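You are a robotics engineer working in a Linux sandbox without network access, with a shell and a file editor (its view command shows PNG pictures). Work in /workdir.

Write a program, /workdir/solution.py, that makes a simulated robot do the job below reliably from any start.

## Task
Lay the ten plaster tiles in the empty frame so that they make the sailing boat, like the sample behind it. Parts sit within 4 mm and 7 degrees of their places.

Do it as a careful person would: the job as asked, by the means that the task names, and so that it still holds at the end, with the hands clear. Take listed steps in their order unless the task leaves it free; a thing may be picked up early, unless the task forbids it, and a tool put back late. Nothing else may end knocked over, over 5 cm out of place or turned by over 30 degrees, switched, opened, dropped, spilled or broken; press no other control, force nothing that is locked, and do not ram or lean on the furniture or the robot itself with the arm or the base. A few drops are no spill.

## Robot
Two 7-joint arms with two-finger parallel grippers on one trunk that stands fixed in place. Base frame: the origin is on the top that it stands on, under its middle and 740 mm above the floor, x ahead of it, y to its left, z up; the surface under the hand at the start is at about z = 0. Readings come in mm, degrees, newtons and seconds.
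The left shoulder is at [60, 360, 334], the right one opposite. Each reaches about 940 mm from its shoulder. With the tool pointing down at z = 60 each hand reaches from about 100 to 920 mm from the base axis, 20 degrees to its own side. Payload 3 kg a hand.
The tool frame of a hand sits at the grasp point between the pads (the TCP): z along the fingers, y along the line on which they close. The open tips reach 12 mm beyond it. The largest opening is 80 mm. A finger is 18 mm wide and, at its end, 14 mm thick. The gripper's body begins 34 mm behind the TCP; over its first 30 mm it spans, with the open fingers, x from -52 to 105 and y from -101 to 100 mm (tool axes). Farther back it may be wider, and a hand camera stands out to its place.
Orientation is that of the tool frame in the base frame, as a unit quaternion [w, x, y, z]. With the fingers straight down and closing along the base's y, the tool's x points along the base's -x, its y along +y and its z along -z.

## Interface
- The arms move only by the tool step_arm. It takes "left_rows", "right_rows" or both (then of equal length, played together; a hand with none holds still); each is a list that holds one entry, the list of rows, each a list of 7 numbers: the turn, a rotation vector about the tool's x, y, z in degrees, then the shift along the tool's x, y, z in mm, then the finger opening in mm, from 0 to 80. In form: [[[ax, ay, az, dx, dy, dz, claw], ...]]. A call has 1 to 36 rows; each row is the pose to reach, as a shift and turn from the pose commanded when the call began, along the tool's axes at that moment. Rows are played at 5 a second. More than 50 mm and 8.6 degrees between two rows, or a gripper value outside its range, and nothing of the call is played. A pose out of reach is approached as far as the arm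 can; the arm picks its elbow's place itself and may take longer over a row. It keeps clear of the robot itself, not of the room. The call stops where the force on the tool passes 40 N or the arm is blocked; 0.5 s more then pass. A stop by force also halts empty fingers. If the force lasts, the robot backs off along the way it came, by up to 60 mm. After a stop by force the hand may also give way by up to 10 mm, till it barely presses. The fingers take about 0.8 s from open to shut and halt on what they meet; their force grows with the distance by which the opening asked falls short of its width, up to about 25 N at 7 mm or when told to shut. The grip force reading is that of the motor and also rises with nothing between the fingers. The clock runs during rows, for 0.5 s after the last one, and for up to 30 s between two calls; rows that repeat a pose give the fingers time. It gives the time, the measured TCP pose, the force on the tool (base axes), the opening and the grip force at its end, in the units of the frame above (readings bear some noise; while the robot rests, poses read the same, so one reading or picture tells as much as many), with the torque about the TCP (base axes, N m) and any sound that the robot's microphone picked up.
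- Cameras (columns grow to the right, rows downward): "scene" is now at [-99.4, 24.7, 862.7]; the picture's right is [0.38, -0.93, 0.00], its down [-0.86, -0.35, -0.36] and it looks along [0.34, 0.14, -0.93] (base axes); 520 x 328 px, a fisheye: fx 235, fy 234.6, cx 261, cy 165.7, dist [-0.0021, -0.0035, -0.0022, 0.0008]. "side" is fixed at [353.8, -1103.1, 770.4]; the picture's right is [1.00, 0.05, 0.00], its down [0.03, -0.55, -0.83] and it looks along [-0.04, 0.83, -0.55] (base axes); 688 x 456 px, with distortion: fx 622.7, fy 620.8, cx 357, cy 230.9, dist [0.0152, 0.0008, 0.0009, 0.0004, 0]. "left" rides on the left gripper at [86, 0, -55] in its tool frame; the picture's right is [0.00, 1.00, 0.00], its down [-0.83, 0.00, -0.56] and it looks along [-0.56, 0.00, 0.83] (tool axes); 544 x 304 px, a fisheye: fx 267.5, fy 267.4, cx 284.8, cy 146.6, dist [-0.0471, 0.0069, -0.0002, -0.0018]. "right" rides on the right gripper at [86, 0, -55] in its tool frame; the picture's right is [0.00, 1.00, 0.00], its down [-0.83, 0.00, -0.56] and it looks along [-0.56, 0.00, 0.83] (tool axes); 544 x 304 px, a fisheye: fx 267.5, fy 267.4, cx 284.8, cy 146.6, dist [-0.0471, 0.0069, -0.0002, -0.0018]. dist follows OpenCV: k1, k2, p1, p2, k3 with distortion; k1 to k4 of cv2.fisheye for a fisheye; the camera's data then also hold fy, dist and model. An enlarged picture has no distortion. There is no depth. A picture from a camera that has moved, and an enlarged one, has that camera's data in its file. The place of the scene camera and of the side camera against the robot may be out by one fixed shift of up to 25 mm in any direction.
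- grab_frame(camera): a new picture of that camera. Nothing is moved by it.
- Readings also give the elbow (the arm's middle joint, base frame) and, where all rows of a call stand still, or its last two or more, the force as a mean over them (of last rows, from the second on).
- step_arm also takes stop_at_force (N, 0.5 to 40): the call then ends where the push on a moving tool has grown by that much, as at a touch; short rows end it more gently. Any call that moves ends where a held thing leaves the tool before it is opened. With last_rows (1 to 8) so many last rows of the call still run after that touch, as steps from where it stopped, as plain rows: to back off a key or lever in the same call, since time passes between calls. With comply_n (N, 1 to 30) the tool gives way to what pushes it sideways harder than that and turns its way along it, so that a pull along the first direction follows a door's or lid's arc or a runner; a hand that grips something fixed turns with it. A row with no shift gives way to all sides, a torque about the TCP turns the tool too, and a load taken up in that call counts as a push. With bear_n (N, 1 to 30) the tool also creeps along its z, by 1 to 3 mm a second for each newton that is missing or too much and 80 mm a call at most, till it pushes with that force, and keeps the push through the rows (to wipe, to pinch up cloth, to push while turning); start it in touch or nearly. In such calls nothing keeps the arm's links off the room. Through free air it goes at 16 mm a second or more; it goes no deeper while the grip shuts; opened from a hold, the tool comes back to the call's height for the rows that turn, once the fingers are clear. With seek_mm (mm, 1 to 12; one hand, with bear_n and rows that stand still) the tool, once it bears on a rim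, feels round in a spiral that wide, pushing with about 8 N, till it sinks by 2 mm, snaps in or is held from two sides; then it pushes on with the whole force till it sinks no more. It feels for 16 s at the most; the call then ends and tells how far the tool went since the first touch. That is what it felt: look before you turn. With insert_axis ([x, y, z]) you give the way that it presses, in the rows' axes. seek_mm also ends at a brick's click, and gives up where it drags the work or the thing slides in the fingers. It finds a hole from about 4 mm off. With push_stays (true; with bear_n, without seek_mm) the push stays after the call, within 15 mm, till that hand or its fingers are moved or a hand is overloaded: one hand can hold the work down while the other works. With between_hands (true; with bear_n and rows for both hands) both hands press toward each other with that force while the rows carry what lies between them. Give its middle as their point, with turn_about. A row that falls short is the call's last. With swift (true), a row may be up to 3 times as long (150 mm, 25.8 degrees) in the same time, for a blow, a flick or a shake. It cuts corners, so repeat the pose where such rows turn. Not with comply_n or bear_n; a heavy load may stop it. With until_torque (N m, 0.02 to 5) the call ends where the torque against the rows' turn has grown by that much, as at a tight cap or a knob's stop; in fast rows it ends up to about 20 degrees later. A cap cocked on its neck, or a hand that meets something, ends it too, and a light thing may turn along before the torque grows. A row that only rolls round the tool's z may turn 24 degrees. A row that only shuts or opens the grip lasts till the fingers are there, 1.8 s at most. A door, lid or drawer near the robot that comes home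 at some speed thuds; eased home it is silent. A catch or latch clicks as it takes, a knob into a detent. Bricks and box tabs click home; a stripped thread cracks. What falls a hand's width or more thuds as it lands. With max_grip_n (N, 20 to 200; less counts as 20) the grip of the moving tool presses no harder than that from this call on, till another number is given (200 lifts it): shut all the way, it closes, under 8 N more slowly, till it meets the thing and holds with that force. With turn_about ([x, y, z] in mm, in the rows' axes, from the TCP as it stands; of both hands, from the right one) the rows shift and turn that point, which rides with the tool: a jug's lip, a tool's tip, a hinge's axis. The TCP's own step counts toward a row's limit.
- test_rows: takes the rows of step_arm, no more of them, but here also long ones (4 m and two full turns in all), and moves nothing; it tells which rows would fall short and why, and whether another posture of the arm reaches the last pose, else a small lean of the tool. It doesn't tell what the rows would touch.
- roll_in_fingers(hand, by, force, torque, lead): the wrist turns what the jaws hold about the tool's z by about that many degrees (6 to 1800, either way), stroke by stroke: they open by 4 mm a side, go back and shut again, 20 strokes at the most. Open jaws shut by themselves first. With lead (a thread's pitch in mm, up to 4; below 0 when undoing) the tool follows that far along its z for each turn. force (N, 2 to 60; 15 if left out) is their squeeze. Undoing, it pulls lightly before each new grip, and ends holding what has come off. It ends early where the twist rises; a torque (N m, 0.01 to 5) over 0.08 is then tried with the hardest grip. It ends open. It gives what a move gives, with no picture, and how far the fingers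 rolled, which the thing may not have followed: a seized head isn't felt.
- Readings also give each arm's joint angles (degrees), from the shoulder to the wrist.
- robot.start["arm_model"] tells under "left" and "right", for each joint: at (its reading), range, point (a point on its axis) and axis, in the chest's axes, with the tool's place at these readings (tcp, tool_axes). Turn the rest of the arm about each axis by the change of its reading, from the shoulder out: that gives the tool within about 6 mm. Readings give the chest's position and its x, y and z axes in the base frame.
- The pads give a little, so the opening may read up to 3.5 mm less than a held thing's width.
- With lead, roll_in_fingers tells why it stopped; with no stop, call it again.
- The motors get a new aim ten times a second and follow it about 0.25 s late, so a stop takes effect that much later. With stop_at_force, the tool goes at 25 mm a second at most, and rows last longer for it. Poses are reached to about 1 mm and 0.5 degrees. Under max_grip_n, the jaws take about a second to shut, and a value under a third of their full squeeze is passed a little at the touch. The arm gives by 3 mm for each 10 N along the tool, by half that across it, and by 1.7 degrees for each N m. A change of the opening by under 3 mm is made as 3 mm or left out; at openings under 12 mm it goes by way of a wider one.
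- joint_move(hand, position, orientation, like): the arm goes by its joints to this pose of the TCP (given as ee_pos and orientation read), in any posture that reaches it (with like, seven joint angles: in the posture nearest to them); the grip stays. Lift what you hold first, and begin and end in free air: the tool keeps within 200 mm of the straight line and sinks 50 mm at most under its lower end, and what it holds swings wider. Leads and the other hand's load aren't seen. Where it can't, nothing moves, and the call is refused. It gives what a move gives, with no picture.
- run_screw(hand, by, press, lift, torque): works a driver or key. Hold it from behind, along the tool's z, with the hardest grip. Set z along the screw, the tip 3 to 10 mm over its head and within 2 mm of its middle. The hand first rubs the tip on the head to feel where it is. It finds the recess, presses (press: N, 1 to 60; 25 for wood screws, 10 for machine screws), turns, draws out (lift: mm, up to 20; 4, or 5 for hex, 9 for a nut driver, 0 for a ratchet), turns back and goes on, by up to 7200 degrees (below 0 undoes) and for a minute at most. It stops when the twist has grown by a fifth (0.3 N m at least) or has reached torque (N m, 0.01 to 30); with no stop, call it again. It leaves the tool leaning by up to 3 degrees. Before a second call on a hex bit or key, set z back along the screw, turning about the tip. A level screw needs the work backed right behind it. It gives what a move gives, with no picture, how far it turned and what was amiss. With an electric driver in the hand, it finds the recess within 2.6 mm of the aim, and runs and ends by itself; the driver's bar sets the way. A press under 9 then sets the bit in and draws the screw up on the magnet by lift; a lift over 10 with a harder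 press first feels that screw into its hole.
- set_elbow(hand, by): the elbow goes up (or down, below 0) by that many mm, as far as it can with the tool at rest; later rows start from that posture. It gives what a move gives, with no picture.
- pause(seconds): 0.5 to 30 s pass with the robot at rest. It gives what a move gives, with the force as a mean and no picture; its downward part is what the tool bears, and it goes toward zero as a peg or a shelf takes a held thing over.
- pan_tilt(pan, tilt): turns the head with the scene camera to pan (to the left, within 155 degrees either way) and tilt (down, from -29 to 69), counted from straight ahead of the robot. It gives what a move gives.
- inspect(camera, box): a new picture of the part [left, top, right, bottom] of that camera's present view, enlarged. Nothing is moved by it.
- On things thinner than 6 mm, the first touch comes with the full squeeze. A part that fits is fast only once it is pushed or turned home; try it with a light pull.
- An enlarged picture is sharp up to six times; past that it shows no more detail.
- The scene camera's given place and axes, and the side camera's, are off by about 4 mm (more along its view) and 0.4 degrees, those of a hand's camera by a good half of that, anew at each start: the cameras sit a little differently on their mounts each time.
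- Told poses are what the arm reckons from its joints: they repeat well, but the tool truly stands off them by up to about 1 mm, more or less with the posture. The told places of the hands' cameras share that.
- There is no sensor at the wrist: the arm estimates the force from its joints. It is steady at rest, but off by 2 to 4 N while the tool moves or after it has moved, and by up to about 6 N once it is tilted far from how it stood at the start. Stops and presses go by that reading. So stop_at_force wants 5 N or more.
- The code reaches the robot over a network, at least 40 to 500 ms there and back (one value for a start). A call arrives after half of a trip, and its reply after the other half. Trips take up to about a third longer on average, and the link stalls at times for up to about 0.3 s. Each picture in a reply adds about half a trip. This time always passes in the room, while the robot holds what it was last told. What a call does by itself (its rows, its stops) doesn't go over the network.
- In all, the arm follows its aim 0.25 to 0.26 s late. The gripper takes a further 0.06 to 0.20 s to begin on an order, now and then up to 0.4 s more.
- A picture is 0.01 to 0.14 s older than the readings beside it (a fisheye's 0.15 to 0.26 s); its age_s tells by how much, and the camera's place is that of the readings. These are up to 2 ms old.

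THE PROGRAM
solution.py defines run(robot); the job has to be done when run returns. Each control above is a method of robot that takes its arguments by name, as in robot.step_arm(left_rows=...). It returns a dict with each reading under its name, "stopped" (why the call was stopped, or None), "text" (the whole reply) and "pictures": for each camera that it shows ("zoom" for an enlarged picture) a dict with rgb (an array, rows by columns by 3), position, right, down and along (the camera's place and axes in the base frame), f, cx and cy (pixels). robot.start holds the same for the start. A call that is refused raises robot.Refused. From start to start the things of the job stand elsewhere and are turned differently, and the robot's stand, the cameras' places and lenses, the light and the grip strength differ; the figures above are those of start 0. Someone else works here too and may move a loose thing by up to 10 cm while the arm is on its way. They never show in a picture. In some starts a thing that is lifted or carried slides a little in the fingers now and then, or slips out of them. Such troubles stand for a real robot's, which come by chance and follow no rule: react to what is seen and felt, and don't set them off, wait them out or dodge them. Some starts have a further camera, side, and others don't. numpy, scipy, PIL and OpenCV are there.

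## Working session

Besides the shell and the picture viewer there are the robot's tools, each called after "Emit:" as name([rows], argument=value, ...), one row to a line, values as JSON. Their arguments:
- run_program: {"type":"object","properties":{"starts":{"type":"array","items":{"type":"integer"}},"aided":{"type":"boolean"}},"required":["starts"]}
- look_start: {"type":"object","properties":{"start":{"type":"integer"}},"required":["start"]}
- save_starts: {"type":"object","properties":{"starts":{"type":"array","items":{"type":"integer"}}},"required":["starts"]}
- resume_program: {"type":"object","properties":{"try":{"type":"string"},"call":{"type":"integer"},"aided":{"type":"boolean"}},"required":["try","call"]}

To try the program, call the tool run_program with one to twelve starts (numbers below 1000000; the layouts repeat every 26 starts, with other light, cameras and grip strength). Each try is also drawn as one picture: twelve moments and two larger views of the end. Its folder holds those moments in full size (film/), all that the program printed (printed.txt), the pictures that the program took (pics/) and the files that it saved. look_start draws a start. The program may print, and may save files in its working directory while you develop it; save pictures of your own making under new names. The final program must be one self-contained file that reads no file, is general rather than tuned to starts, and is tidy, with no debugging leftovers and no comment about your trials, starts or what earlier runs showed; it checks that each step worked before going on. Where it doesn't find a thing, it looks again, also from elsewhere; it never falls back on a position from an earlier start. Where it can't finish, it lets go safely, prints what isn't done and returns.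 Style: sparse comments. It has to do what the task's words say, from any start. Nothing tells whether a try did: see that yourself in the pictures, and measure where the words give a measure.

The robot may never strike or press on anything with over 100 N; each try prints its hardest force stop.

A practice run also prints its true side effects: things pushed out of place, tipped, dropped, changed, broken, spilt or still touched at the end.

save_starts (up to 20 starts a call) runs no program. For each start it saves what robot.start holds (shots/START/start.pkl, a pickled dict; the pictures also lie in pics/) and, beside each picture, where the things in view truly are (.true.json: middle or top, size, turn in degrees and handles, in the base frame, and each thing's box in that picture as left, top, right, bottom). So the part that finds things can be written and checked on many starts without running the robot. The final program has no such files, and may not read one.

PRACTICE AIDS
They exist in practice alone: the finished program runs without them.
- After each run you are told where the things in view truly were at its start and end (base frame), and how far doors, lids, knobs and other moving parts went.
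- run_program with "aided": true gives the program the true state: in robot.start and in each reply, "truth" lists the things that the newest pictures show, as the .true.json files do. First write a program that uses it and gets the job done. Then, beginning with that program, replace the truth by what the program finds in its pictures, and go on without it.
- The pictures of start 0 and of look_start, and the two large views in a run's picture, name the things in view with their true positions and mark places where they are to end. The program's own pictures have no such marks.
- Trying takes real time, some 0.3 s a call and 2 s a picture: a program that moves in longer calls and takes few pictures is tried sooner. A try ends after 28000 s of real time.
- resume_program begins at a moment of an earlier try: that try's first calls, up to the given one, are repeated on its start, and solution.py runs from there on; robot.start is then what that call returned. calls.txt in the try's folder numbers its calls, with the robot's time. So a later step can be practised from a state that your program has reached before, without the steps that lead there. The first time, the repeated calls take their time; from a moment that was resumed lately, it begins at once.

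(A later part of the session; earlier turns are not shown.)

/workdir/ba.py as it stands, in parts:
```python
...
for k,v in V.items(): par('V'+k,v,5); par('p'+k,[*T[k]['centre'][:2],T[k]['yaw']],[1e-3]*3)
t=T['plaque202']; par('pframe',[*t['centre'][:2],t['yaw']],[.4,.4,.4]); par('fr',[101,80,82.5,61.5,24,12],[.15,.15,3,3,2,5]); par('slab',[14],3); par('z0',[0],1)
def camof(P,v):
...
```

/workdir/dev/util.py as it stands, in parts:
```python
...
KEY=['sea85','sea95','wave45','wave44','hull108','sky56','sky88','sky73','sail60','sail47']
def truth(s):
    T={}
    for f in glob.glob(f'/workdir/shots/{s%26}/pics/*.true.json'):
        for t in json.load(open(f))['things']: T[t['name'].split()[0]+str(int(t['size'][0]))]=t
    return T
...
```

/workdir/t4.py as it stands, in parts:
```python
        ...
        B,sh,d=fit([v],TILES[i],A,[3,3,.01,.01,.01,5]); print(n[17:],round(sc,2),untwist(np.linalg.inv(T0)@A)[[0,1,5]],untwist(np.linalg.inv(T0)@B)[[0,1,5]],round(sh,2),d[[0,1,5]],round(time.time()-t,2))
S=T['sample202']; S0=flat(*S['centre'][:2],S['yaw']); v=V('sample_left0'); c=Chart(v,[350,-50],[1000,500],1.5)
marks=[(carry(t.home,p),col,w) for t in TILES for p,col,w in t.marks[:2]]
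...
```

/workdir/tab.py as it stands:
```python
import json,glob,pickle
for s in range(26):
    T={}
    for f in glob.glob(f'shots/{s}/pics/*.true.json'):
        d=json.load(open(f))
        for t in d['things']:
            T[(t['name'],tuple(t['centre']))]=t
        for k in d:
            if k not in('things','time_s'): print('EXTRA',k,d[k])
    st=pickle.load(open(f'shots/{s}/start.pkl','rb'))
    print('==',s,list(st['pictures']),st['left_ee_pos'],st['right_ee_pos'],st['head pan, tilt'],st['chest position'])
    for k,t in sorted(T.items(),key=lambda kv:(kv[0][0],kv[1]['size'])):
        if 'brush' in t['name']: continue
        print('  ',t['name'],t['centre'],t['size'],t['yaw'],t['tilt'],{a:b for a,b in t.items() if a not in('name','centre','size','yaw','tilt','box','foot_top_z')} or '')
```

```bash
cd /workdir && python tab.py | cut -c1-260 | head -60; cat mont.py; cat solution.py | sed -n 95,175p; cat start0/pics/000_scene.json | head -50
```

```text
== 0 ['scene', 'right', 'left', 'side'] [554.1, 79.5, 284.0] [561.5, -358.1, 254.8] [22.2, 68.8] [-0.2, 0.2, 334.1]
   hull tile [239.0, -244.0, 12.0] [108.0, 29.0, 24.0] 85.0 0 
   plaque frame [257.0, -16.0, 12.0] [202.0, 160.0, 24.0] -104.0 0 
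   sail tile [396.0, 190.0, 12.0] [47.0, 64.0, 24.0] -76.0 0 
   sail tile [341.0, -221.0, 12.0] [60.0, 67.0, 24.0] 167.0 0 
   sample plaque [521.0, -29.0, 93.0] [202.0, 132.0, 185.0] -86.0 0 
   sea tile [339.0, 313.0, 12.0] [85.0, 27.0, 24.0] 108.0 0 
   sea tile [449.0, -249.0, 12.0] [95.0, 30.0, 24.0] -77.0 0 
   sky tile [250.0, -362.0, 12.0] [56.0, 40.0, 24.0] -50.0 0 
   sky tile [261.0, 186.0, 12.0] [73.0, 68.0, 24.0] -12.0 0 
   sky tile [496.0, 193.0, 12.0] [88.0, 35.0, 24.0] -51.0 0 
   wave tile [88.0, 202.0, 12.0] [44.0, 27.0, 24.0] -25.0 0 
   wave tile [374.0, -351.0, 12.0] [45.0, 28.0, 24.0] -26.0 0 
== 1 ['scene', 'right', 'left', 'side'] [552.1, 382.6, 259.3] [545.5, -126.4, 280.5] [30.0, 68.8] [0.0, -0.0, 333.9]
   hull tile [191.0, -132.0, 12.0] [108.0, 29.0, 24.0] 116.0 0 
   paint box [690.0, 500.0, 8.0] [165.0, 134.0, 16.0] -86.0 0 
   plaque frame [297.0, 67.0, 12.0] [202.0, 160.0, 24.0] -100.0 0 
   sail tile [347.0, 290.0, 12.0] [47.0, 64.0, 24.0] -145.0 0 
   sail tile [357.0, -108.0, 12.0] [60.0, 67.0, 24.0] 47.0 0 
   sample plaque [548.0, 168.0, 93.0] [202.0, 132.0, 185.0] -62.0 0 
   sea tile [344.0, 409.0, 12.0] [85.0, 27.0, 24.0] -84.0 0 
   sea tile [467.0, -140.0, 12.0] [95.0, 30.0, 24.0] 92.0 0 
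   sky tile [192.0, -247.0, 12.0] [56.0, 40.0, 24.0] 54.0 0 
   sky tile [197.0, 234.0, 12.0] [73.0, 68.0, 24.0] 178.0 0 
   sky tile [484.0, 365.0, 12.0] [88.0, 35.0, 24.0] -102.0 0 
   wave tile [223.0, 402.0, 12.0] [44.0, 27.0, 24.0] -27.0 0 
   wave tile [423.0, -232.0, 12.0] [45.0, 28.0, 24.0] 142.0 0 
== 2 ['scene', 'right', 'left', 'side'] [568.6, 100.1, 317.4] [478.6, -366.0, 281.3] [-23.1, 61.4] [-0.0, 0.1, 334.1]
   hull tile [148.0, -229.0, 12.0] [108.0, 29.0, 24.0] 106.0 0 
   plaque frame [250.0, -32.0, 12.0] [202.0, 160.0, 24.0] -15.0 0 
   sail tile [506.0, 94.0, 12.0] [47.0, 64.0, 24.0] -144.0 0 
   sail tile [378.0, -218.0, 12.0] [60.0, 67.0, 24.0] -2.0 0 
   sample plaque [551.0, -85.0, 93.0] [202.0, 132.0, 185.0] -101.0 0 
   sea tile [333.0, 288.0, 12.0] [85.0, 27.0, 24.0] 70.0 0 
   sea tile [483.0, -264.0, 12.0] [95.0, 30.0, 24.0] 122.0 0 
   sky tile [231.0, -258.0, 12.0] [56.0, 40.0, 24.0] -55.0 0 
   sky tile [169.0, 141.0, 12.0] [73.0, 68.0, 24.0] 0.0 0 
   sky tile [524.0, 297.0, 12.0] [88.0, 35.0, 24.0] -116.0 0 
   wave tile [216.0, 278.0, 12.0] [44.0, 27.0, 24.0] -105.0 0 
   wave tile [336.0, -346.0, 12.0] [45.0, 28.0, 24.0] 149.0 0 
== 3 ['scene', 'right', 'left', 'side'] [543.1, 135.7, 266.2] [484.4, -353.1, 329.6] [25.1, 66.8] [0.1, -0.0, 334.0]
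   hull tile [114.0, -211.0, 12.0] [108.0, 29.0, 24.0] 118.0 0 
   plaque frame [277.0, -44.0, 12.0] [202.0, 160.0, 24.0] -100.0 0 
   sail tile [368.0, 130.0, 12.0] [47.0, 64.0, 24.0] -159.0 0 
   sail tile [357.0, -215.0, 12.0] [60.0, 67.0, 24.0] 84.0 0 
   sample plaque [562.0, -19.0, 93.0] [202.0, 132.0, 185.0] -82.0 0 
   sea tile [398.0, 349.0, 12.0] [85.0, 27.0, 24.0] 96.0 0 
   sea tile [445.0, -254.0, 12.0] [95.0, 30.0, 24.0] -111.0 0 
   sky tile [210.0, -290.0, 12.0] [56.0, 40.0, 24.0] -58.0 0 
   sky tile [266.0, 167.0, 12.0] [73.0, 68.0, 24.0] -9.0 0 
   sky tile [514.0, 258.0, 12.0] [88.0, 35.0, 24.0] -71.0 0 
   wave tile [130.0, 250.0, 12.0] [44.0, 27.0, 24.0] -120.0 0 
   wave tile [468.0, -358.0, 12.0] [45.0, 28.0, 24.0] 131.0 0 
== 4 ['scene', 'right', 'left', 'side'] [572.4, 339.8, 280.5] [586.7, -208.7, 293.2] [9.2, 58.5] [0.1, -0.0, 333.9]
   hull tile [134.0, -116.0, 12.0] [108.0, 29.0, 24.0] 47.0 0 
   plaque frame [301.0, 76.0, 12.0] [202.0, 160.0, 24.0] -76.0 0 
   sail tile [468.0, 197.0, 12.0] [47.0, 64.0, 24.0] -151.0 0 
   sail tile [311.0, -130.0, 12.0] [60.0, 67.0, 24.0] 79.0 0 
   sample plaque [546.0, 4.0, 93.0] [202.0, 132.0, 185.0] -97.0 0 
   sea tile [182.0, 309.0, 12.0] [85.0, 27.0, 24.0] 60.0 0 
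import sys,cv2,numpy as np
def mont(files,cols,size,out='/workdir/v.png'):
    ims=[]
    for f in files:
        im=cv2.imread(f) if isinstance(f,str) else f
        s=size/max(im.shape[:2]); im=cv2.resize(im,None,fx=s,fy=s,interpolation=cv2.INTER_AREA)
        o=np.zeros((size,size,3),np.uint8); o[:im.shape[0],:im.shape[1]]=im[:size,:size]
        if isinstance(f,str): cv2.putText(o,f.split('/')[-1][:-4],(3,12),0,.4,(0,255,0),1)
        ims.append(o)
    while len(ims)%cols: ims.append(np.zeros_like(ims[0]))
    cv2.imwrite(out,np.vstack([np.hstack(ims[i:i+cols]) for i in range(0,len(ims),cols)]))
if __name__=='__main__': mont(sys.argv[3:],int(sys.argv[1]),int(sys.argv[2]))
    else:
        u,v=x/z,y/z
        if m=='radial':
            k=c['dist']; r2=u*u+v*v; s=1+k[0]*r2+k[1]*r2*r2+k[4]*r2**3
            u,v=u*s+2*k[2]*u*v+k[3]*(r2+2*u*u),v*s+k[2]*(r2+2*v*v)+2*k[3]*u*v
    return np.stack([c['cx']+c['f']*u,c['cy']+fy*v],-1)
def ortho(c,x0,x1,y0,y1,res,z):
    X,Y=np.meshgrid(np.arange(x1,x0,-res),np.arange(y1,y0,-res),indexing='ij')
    uv=project(c,np.stack([X,Y,np.full_like(X,z,dtype=float)],-1)).astype(np.float32)
    return cv2.remap(c['rgb'],uv[...,0],uv[...,1],cv2.INTER_LINEAR)
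def jm(b,h,q):
    p,R=fk(h,q); x,y,z,w=Rot.from_matrix(R).as_quat()
    b.last=b.r.joint_move(hand=h,position=[float(v) for v in p],orientation=[float(v) for v in (w,x,y,z)],like=[float(v) for v in q])
def run(robot):
    b=Bot(robot)
    for h in('left','right'):
        p,R=b.pose(h); b.move(h,[p[0]-40,p[1],380],R)
        jm(b,h,np.array([0,-35,0,115,0,100,0.]))
    r=robot.pan_tilt(pan=0,tilt=68); r=robot.pause(seconds=.5)
    r=robot.grab_frame(camera='scene'); b.save('raw',r); c=r['pictures']['scene']
    for i,y in enumerate((-270,70,410)):
        uv=project(c,[[x,y+dy,0] for x in (30,350,690) for dy in (-260,0,260)])
        b.save(f'z{i}',robot.inspect(camera='scene',box=[int(v) for v in (*uv.min(0),*uv.max(0))]))
    if robot.start['left_ee_pos'][1] in (484.3,25.8):
        for i,pan in enumerate((0,-80,80,-150)):
            robot.pan_tilt(pan=pan,tilt=20); robot.pause(seconds=.5); b.save(f'room{i}',robot.grab_frame(camera='scene'))
    for h in('left','right'):
        jm(b,h,np.array([10,-25,0,125,0,122,10.])); b.last=robot.pause(seconds=.5)
        r=robot.grab_frame(camera=h); b.save(h+'raw',r); c=r['pictures'][h]
        b.save(h+'z',robot.inspect(camera=h,box=[130,0,440,304]))
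{"position": [-99.4, 24.7, 862.7], "right": [0.3772, -0.9261, 0.0], "down": [-0.8632, -0.3516, -0.3624], "along": [0.3356, 0.1367, -0.932], "f": 235.0, "cx": 261.0, "cy": 165.7, "fy": 234.6, "dist": [-0.0021, -0.0035, -0.0022, 0.0008], "model": "fisheye", "age_s": 0.229}
```

View /workdir/start0/pics/000_side.png

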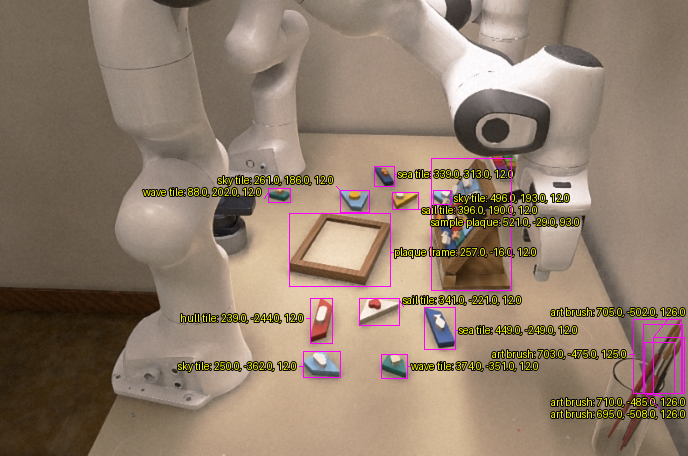

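```bash
cd /workdir && ls runs/009_start9 runs/007_start13 && python mont.py 3 520 runs/009_start9/z0_zoom.png runs/009_start9/z1_zoom.png runs/009_start9/z2_zoom.png runs/009_start22/z0_zoom.png runs/009_start22/z1_zoom.png runs/009_start22/z2_zoom.png
```

```text
runs/007_start13:
calls.txt
film
film.png
frame_left0.pkl
frame_left0_zoom.png
frame_left1.pkl
frame_left1_zoom.png
frame_left4.pkl
frame_left4_zoom.png
frame_left5.pkl
frame_left5_zoom.png
frame_right0.pkl
frame_right0_zoom.png
frame_right1.pkl
frame_right1_zoom.png
frame_right2.pkl
frame_right2_zoom.png
frame_right3.pkl
frame_right3_zoom.png
frame_right4.pkl
frame_right4_zoom.png
frame_right5.pkl
frame_right5_zoom.png
hull108_0.pkl
hull108_0_zoom.png
pics
printed.txt
sail47_0.pkl
sail47_0_zoom.png
sail47_1.pkl
sail47_1_zoom.png
sail47_2.pkl
sail47_2_zoom.png
sail47_3.pkl
sail47_3_zoom.png
sail60_0.pkl
sail60_0_zoom.png
sail60_1.pkl
sail60_1_zoom.png
sail60_2.pkl
sail60_2_zoom.png
sail60_3.pkl
sail60_3_zoom.png
sample_left0.pkl
sample_left0_zoom.png
sample_left1.pkl
sample_left1_zoom.png
sample_left2.pkl
sample_left2_zoom.png
sample_left3.pkl
sample_left3_zoom.png
sample_left4.pkl
sample_left4_zoom.png
sample_right2.pkl
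sample_right2_zoom.png
sample_right4.pkl
sample_right4_zoom.png
scene.pkl
scene_zoom.png
sea85_0.pkl
sea85_0_zoom.png
sea85_2.pkl
sea85_2_zoom.png
sea85_3.pkl
sea85_3_zoom.png
sea95_0.pkl
sea95_0_zoom.png
sea95_2.pkl
sea95_2_zoom.png
sea95_3.pkl
sea95_3_zoom.png
side.pkl
side_side.png
sky56_0.pkl
sky56_0_zoom.png
sky73_0.pkl
sky73_0_zoom.png
sky88_0.pkl
sky88_0_zoom.png
sky88_1.pkl
sky88_1_zoom.png
sky88_2.pkl
sky88_2_zoom.png
sky88_3.pkl
sky88_3_zoom.png
solution.py
wave44_0.pkl
wave44_0_zoom.png
wave45_0.pkl
wave45_0_zoom.png
wave45_1.pkl
wave45_1_zoom.png
wave45_2.pkl
wave45_2_zoom.png
wave45_3.pkl
wave45_3_zoom.png

runs/009_start9:
calls.txt
film
film.png
leftraw.pkl
leftraw_left.png
leftz.pkl
leftz_zoom.png
pics
printed.txt
raw.pkl
raw_scene.png
rightraw.pkl
rightraw_right.png
rightz.pkl
rightz_zoom.png
room0.pkl
room0_scene.png
room1.pkl
room1_scene.png
room2.pkl
room2_scene.png
room3.pkl
room3_scene.png
solution.py
z0.pkl
z0_zoom.png
z1.pkl
z1_zoom.png
z2.pkl
z2_zoom.png
```

View /workdir/v.png

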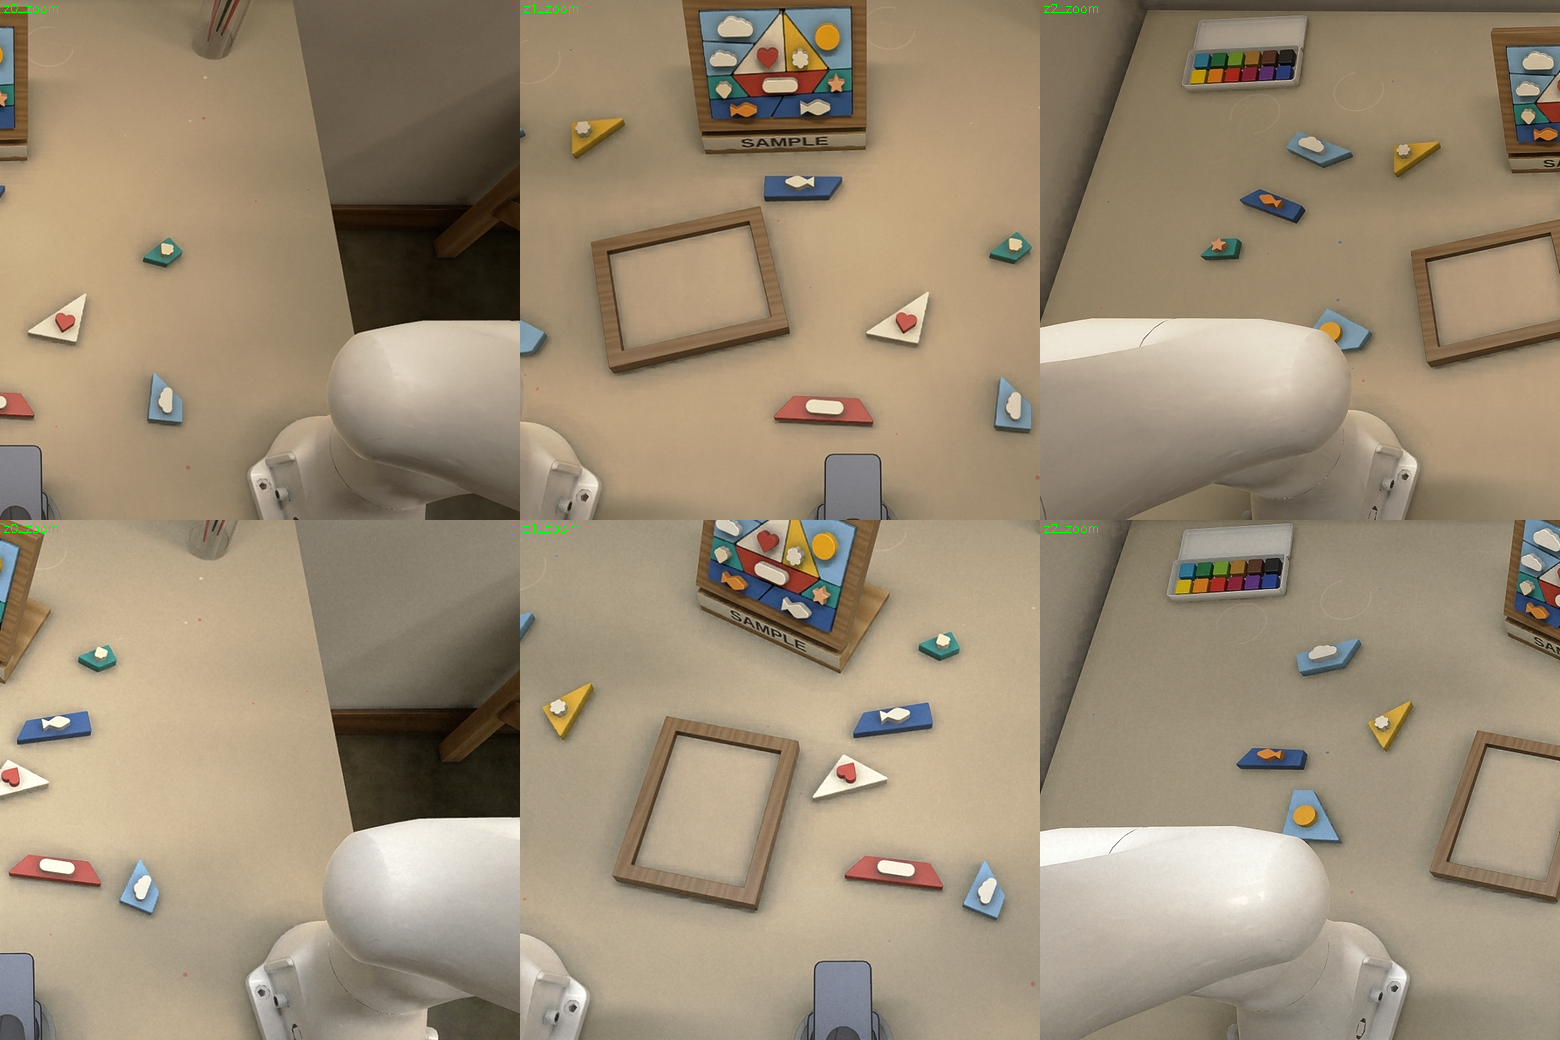

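```bash
cd /workdir && python mont.py 3 520 runs/009_start9/leftraw_left.png runs/009_start9/leftz_zoom.png runs/009_start9/rightz_zoom.png runs/007_start13/sky88_1_zoom.png runs/007_start13/frame_left0_zoom.png runs/007_start13/wave45_1_zoom.png && cat > t5.py <<'E'
import sys; sys.path.insert(0,'dev')
from util import *
im=np.full((900,1500,3),255,np.uint8)
def px(x,y): return int(800-y*1.1),int(820-x*1.1)
for s in range(26):
    T=truth(s)
    for i,k in enumerate(KEY):
        if k in T: cv2.putText(im,str(i),px(*T[k]['centre'][:2]),0,.5,(0,0,200),1)
    cv2.putText(im,'F',px(*T['plaque202']['centre'][:2]),0,.5,(0,128,0),2)
    cv2.putText(im,'S',px(*T['sample202']['centre'][:2]),0,.5,(200,0,0),2)
    print(s,[k for k in KEY if k not in T],T['plaque202']['centre'][:2],T['plaque202']['yaw'],T['sample202']['centre'][:2],T['sample202']['yaw'])
for y in (-360,360):
    cv2.circle(im,px(60,y),int(290*1.1),(0,0,0),1); cv2.circle(im,px(60,y),int(790*1.1),(0,0,0),1);cv2.circle(im,px(60,y),5,(0,0,0),1)
cv2.circle(im,px(0,0),55,(0,0,0),1)
cv2.imwrite('v2.png',im)
E
python t5.py
```

```text
0 [] [257.0, -16.0] -104.0 [521.0, -29.0] -86.0
1 [] [297.0, 67.0] -100.0 [548.0, 168.0] -62.0
2 [] [250.0, -32.0] -15.0 [551.0, -85.0] -101.0
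3 [] [277.0, -44.0] -100.0 [562.0, -19.0] -82.0
4 [] [301.0, 76.0] -76.0 [546.0, 4.0] -97.0
5 [] [272.0, -29.0] 17.0 [555.0, 114.0] -71.0
6 [] [257.0, -21.0] -143.0 [568.0, 29.0] -102.0
7 [] [239.0, -95.0] 172.0 [522.0, -48.0] -95.0
8 [] [292.0, 78.0] -16.0 [598.0, 85.0] -105.0
9 [] [288.0, 188.0] -76.0 [547.0, 85.0] -88.0
10 [] [239.0, -75.0] 180.0 [588.0, -127.0] -100.0
11 [] [256.0, 57.0] -169.0 [533.0, 136.0] -98.0Traceback (most recent call last):
  File "/workdir/t5.py", line 10, in <module>
    cv2.putText(im,'S',px(*T['sample202']['centre'][:2]),0,.5,(200,0,0),2)
                           ~^^^^^^^^^^^^^
KeyError: 'sample202'
```

View /workdir/v.png

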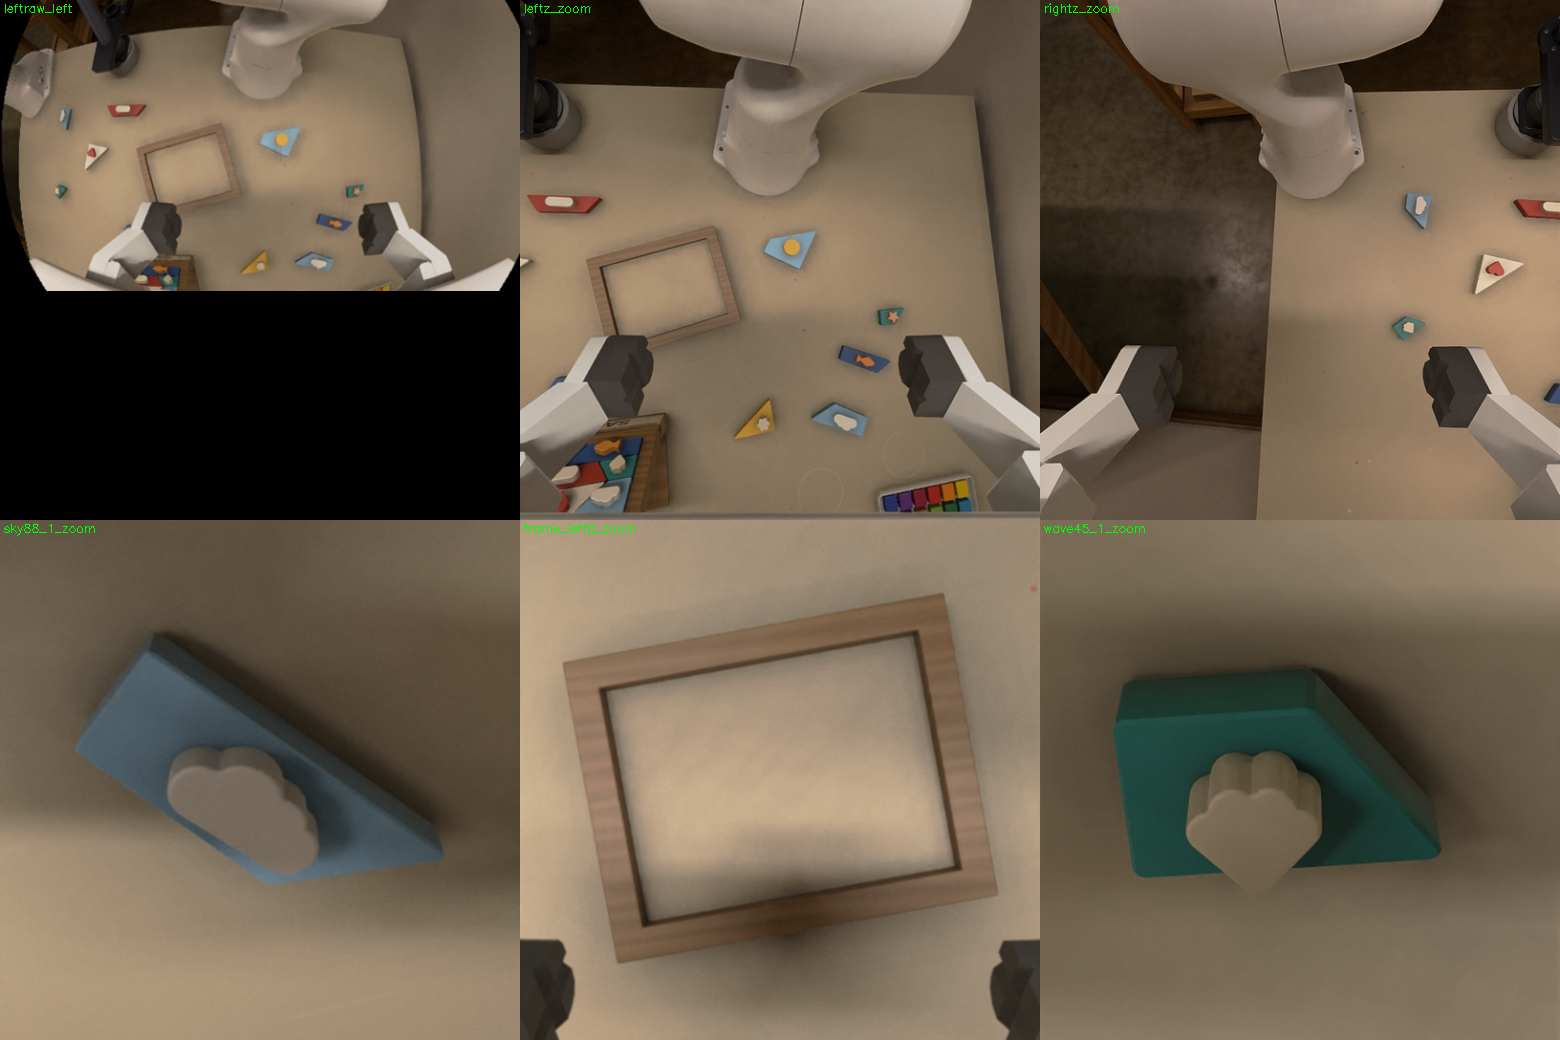

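View /workdir/v2.png

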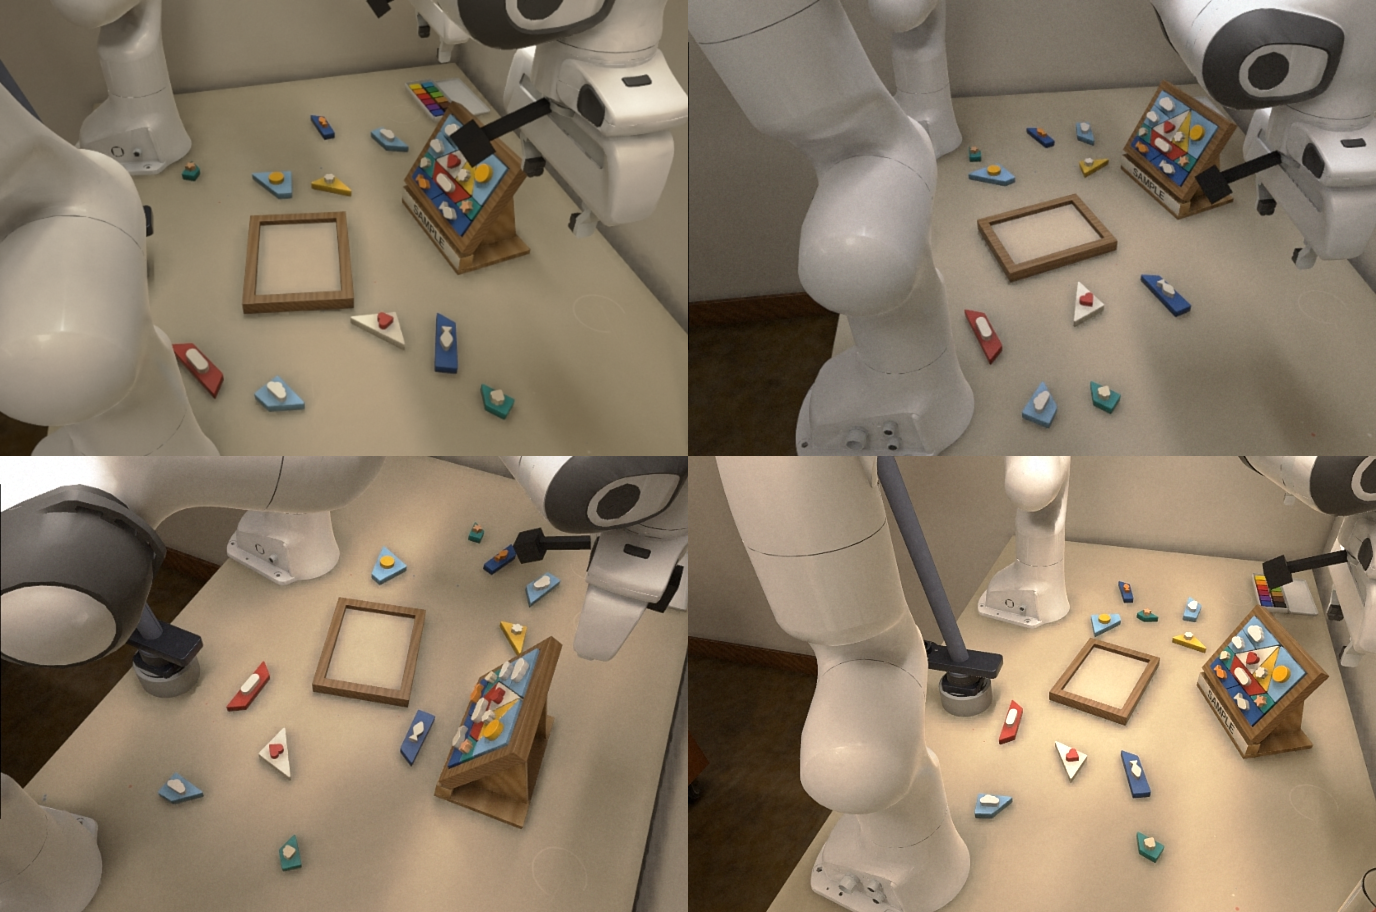

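```bash
cd /workdir && sed -i "s/    cv2.putText(im,'S'/    T.setdefault('sample202',{'centre':[900,0],'yaw':0})\n    cv2.putText(im,'S'/" t5.py && python t5.py | tail -14
```

```text
12 [] [330.0, 79.0] -4.0 [900, 0] 0
13 [] [276.0, 108.0] -80.0 [572.0, 158.0] -118.0
14 [] [288.0, 57.0] 168.0 [900, 0] 0
15 [] [327.0, -81.0] 54.0 [569.0, 46.0] -68.0
16 [] [264.0, -21.0] -153.0 [571.0, 52.0] -100.0
17 [] [261.0, 68.0] 100.0 [579.0, 104.0] -71.0
18 [] [298.0, 19.0] -74.0 [526.0, 65.0] -73.0
19 [] [296.0, 176.0] 158.0 [591.0, 263.0] -121.0
20 [] [260.0, 115.0] -103.0 [542.0, 87.0] -65.0
21 [] [310.0, -12.0] -82.0 [585.0, -82.0] -73.0
22 [] [269.0, 150.0] -12.0 [562.0, 59.0] -119.0
23 [] [307.0, 7.0] 3.0 [586.0, -38.0] -74.0
24 [] [339.0, 22.0] -88.0 [580.0, -45.0] -64.0
25 [] [352.0, 95.0] -92.0 [573.0, 145.0] -119.0
```

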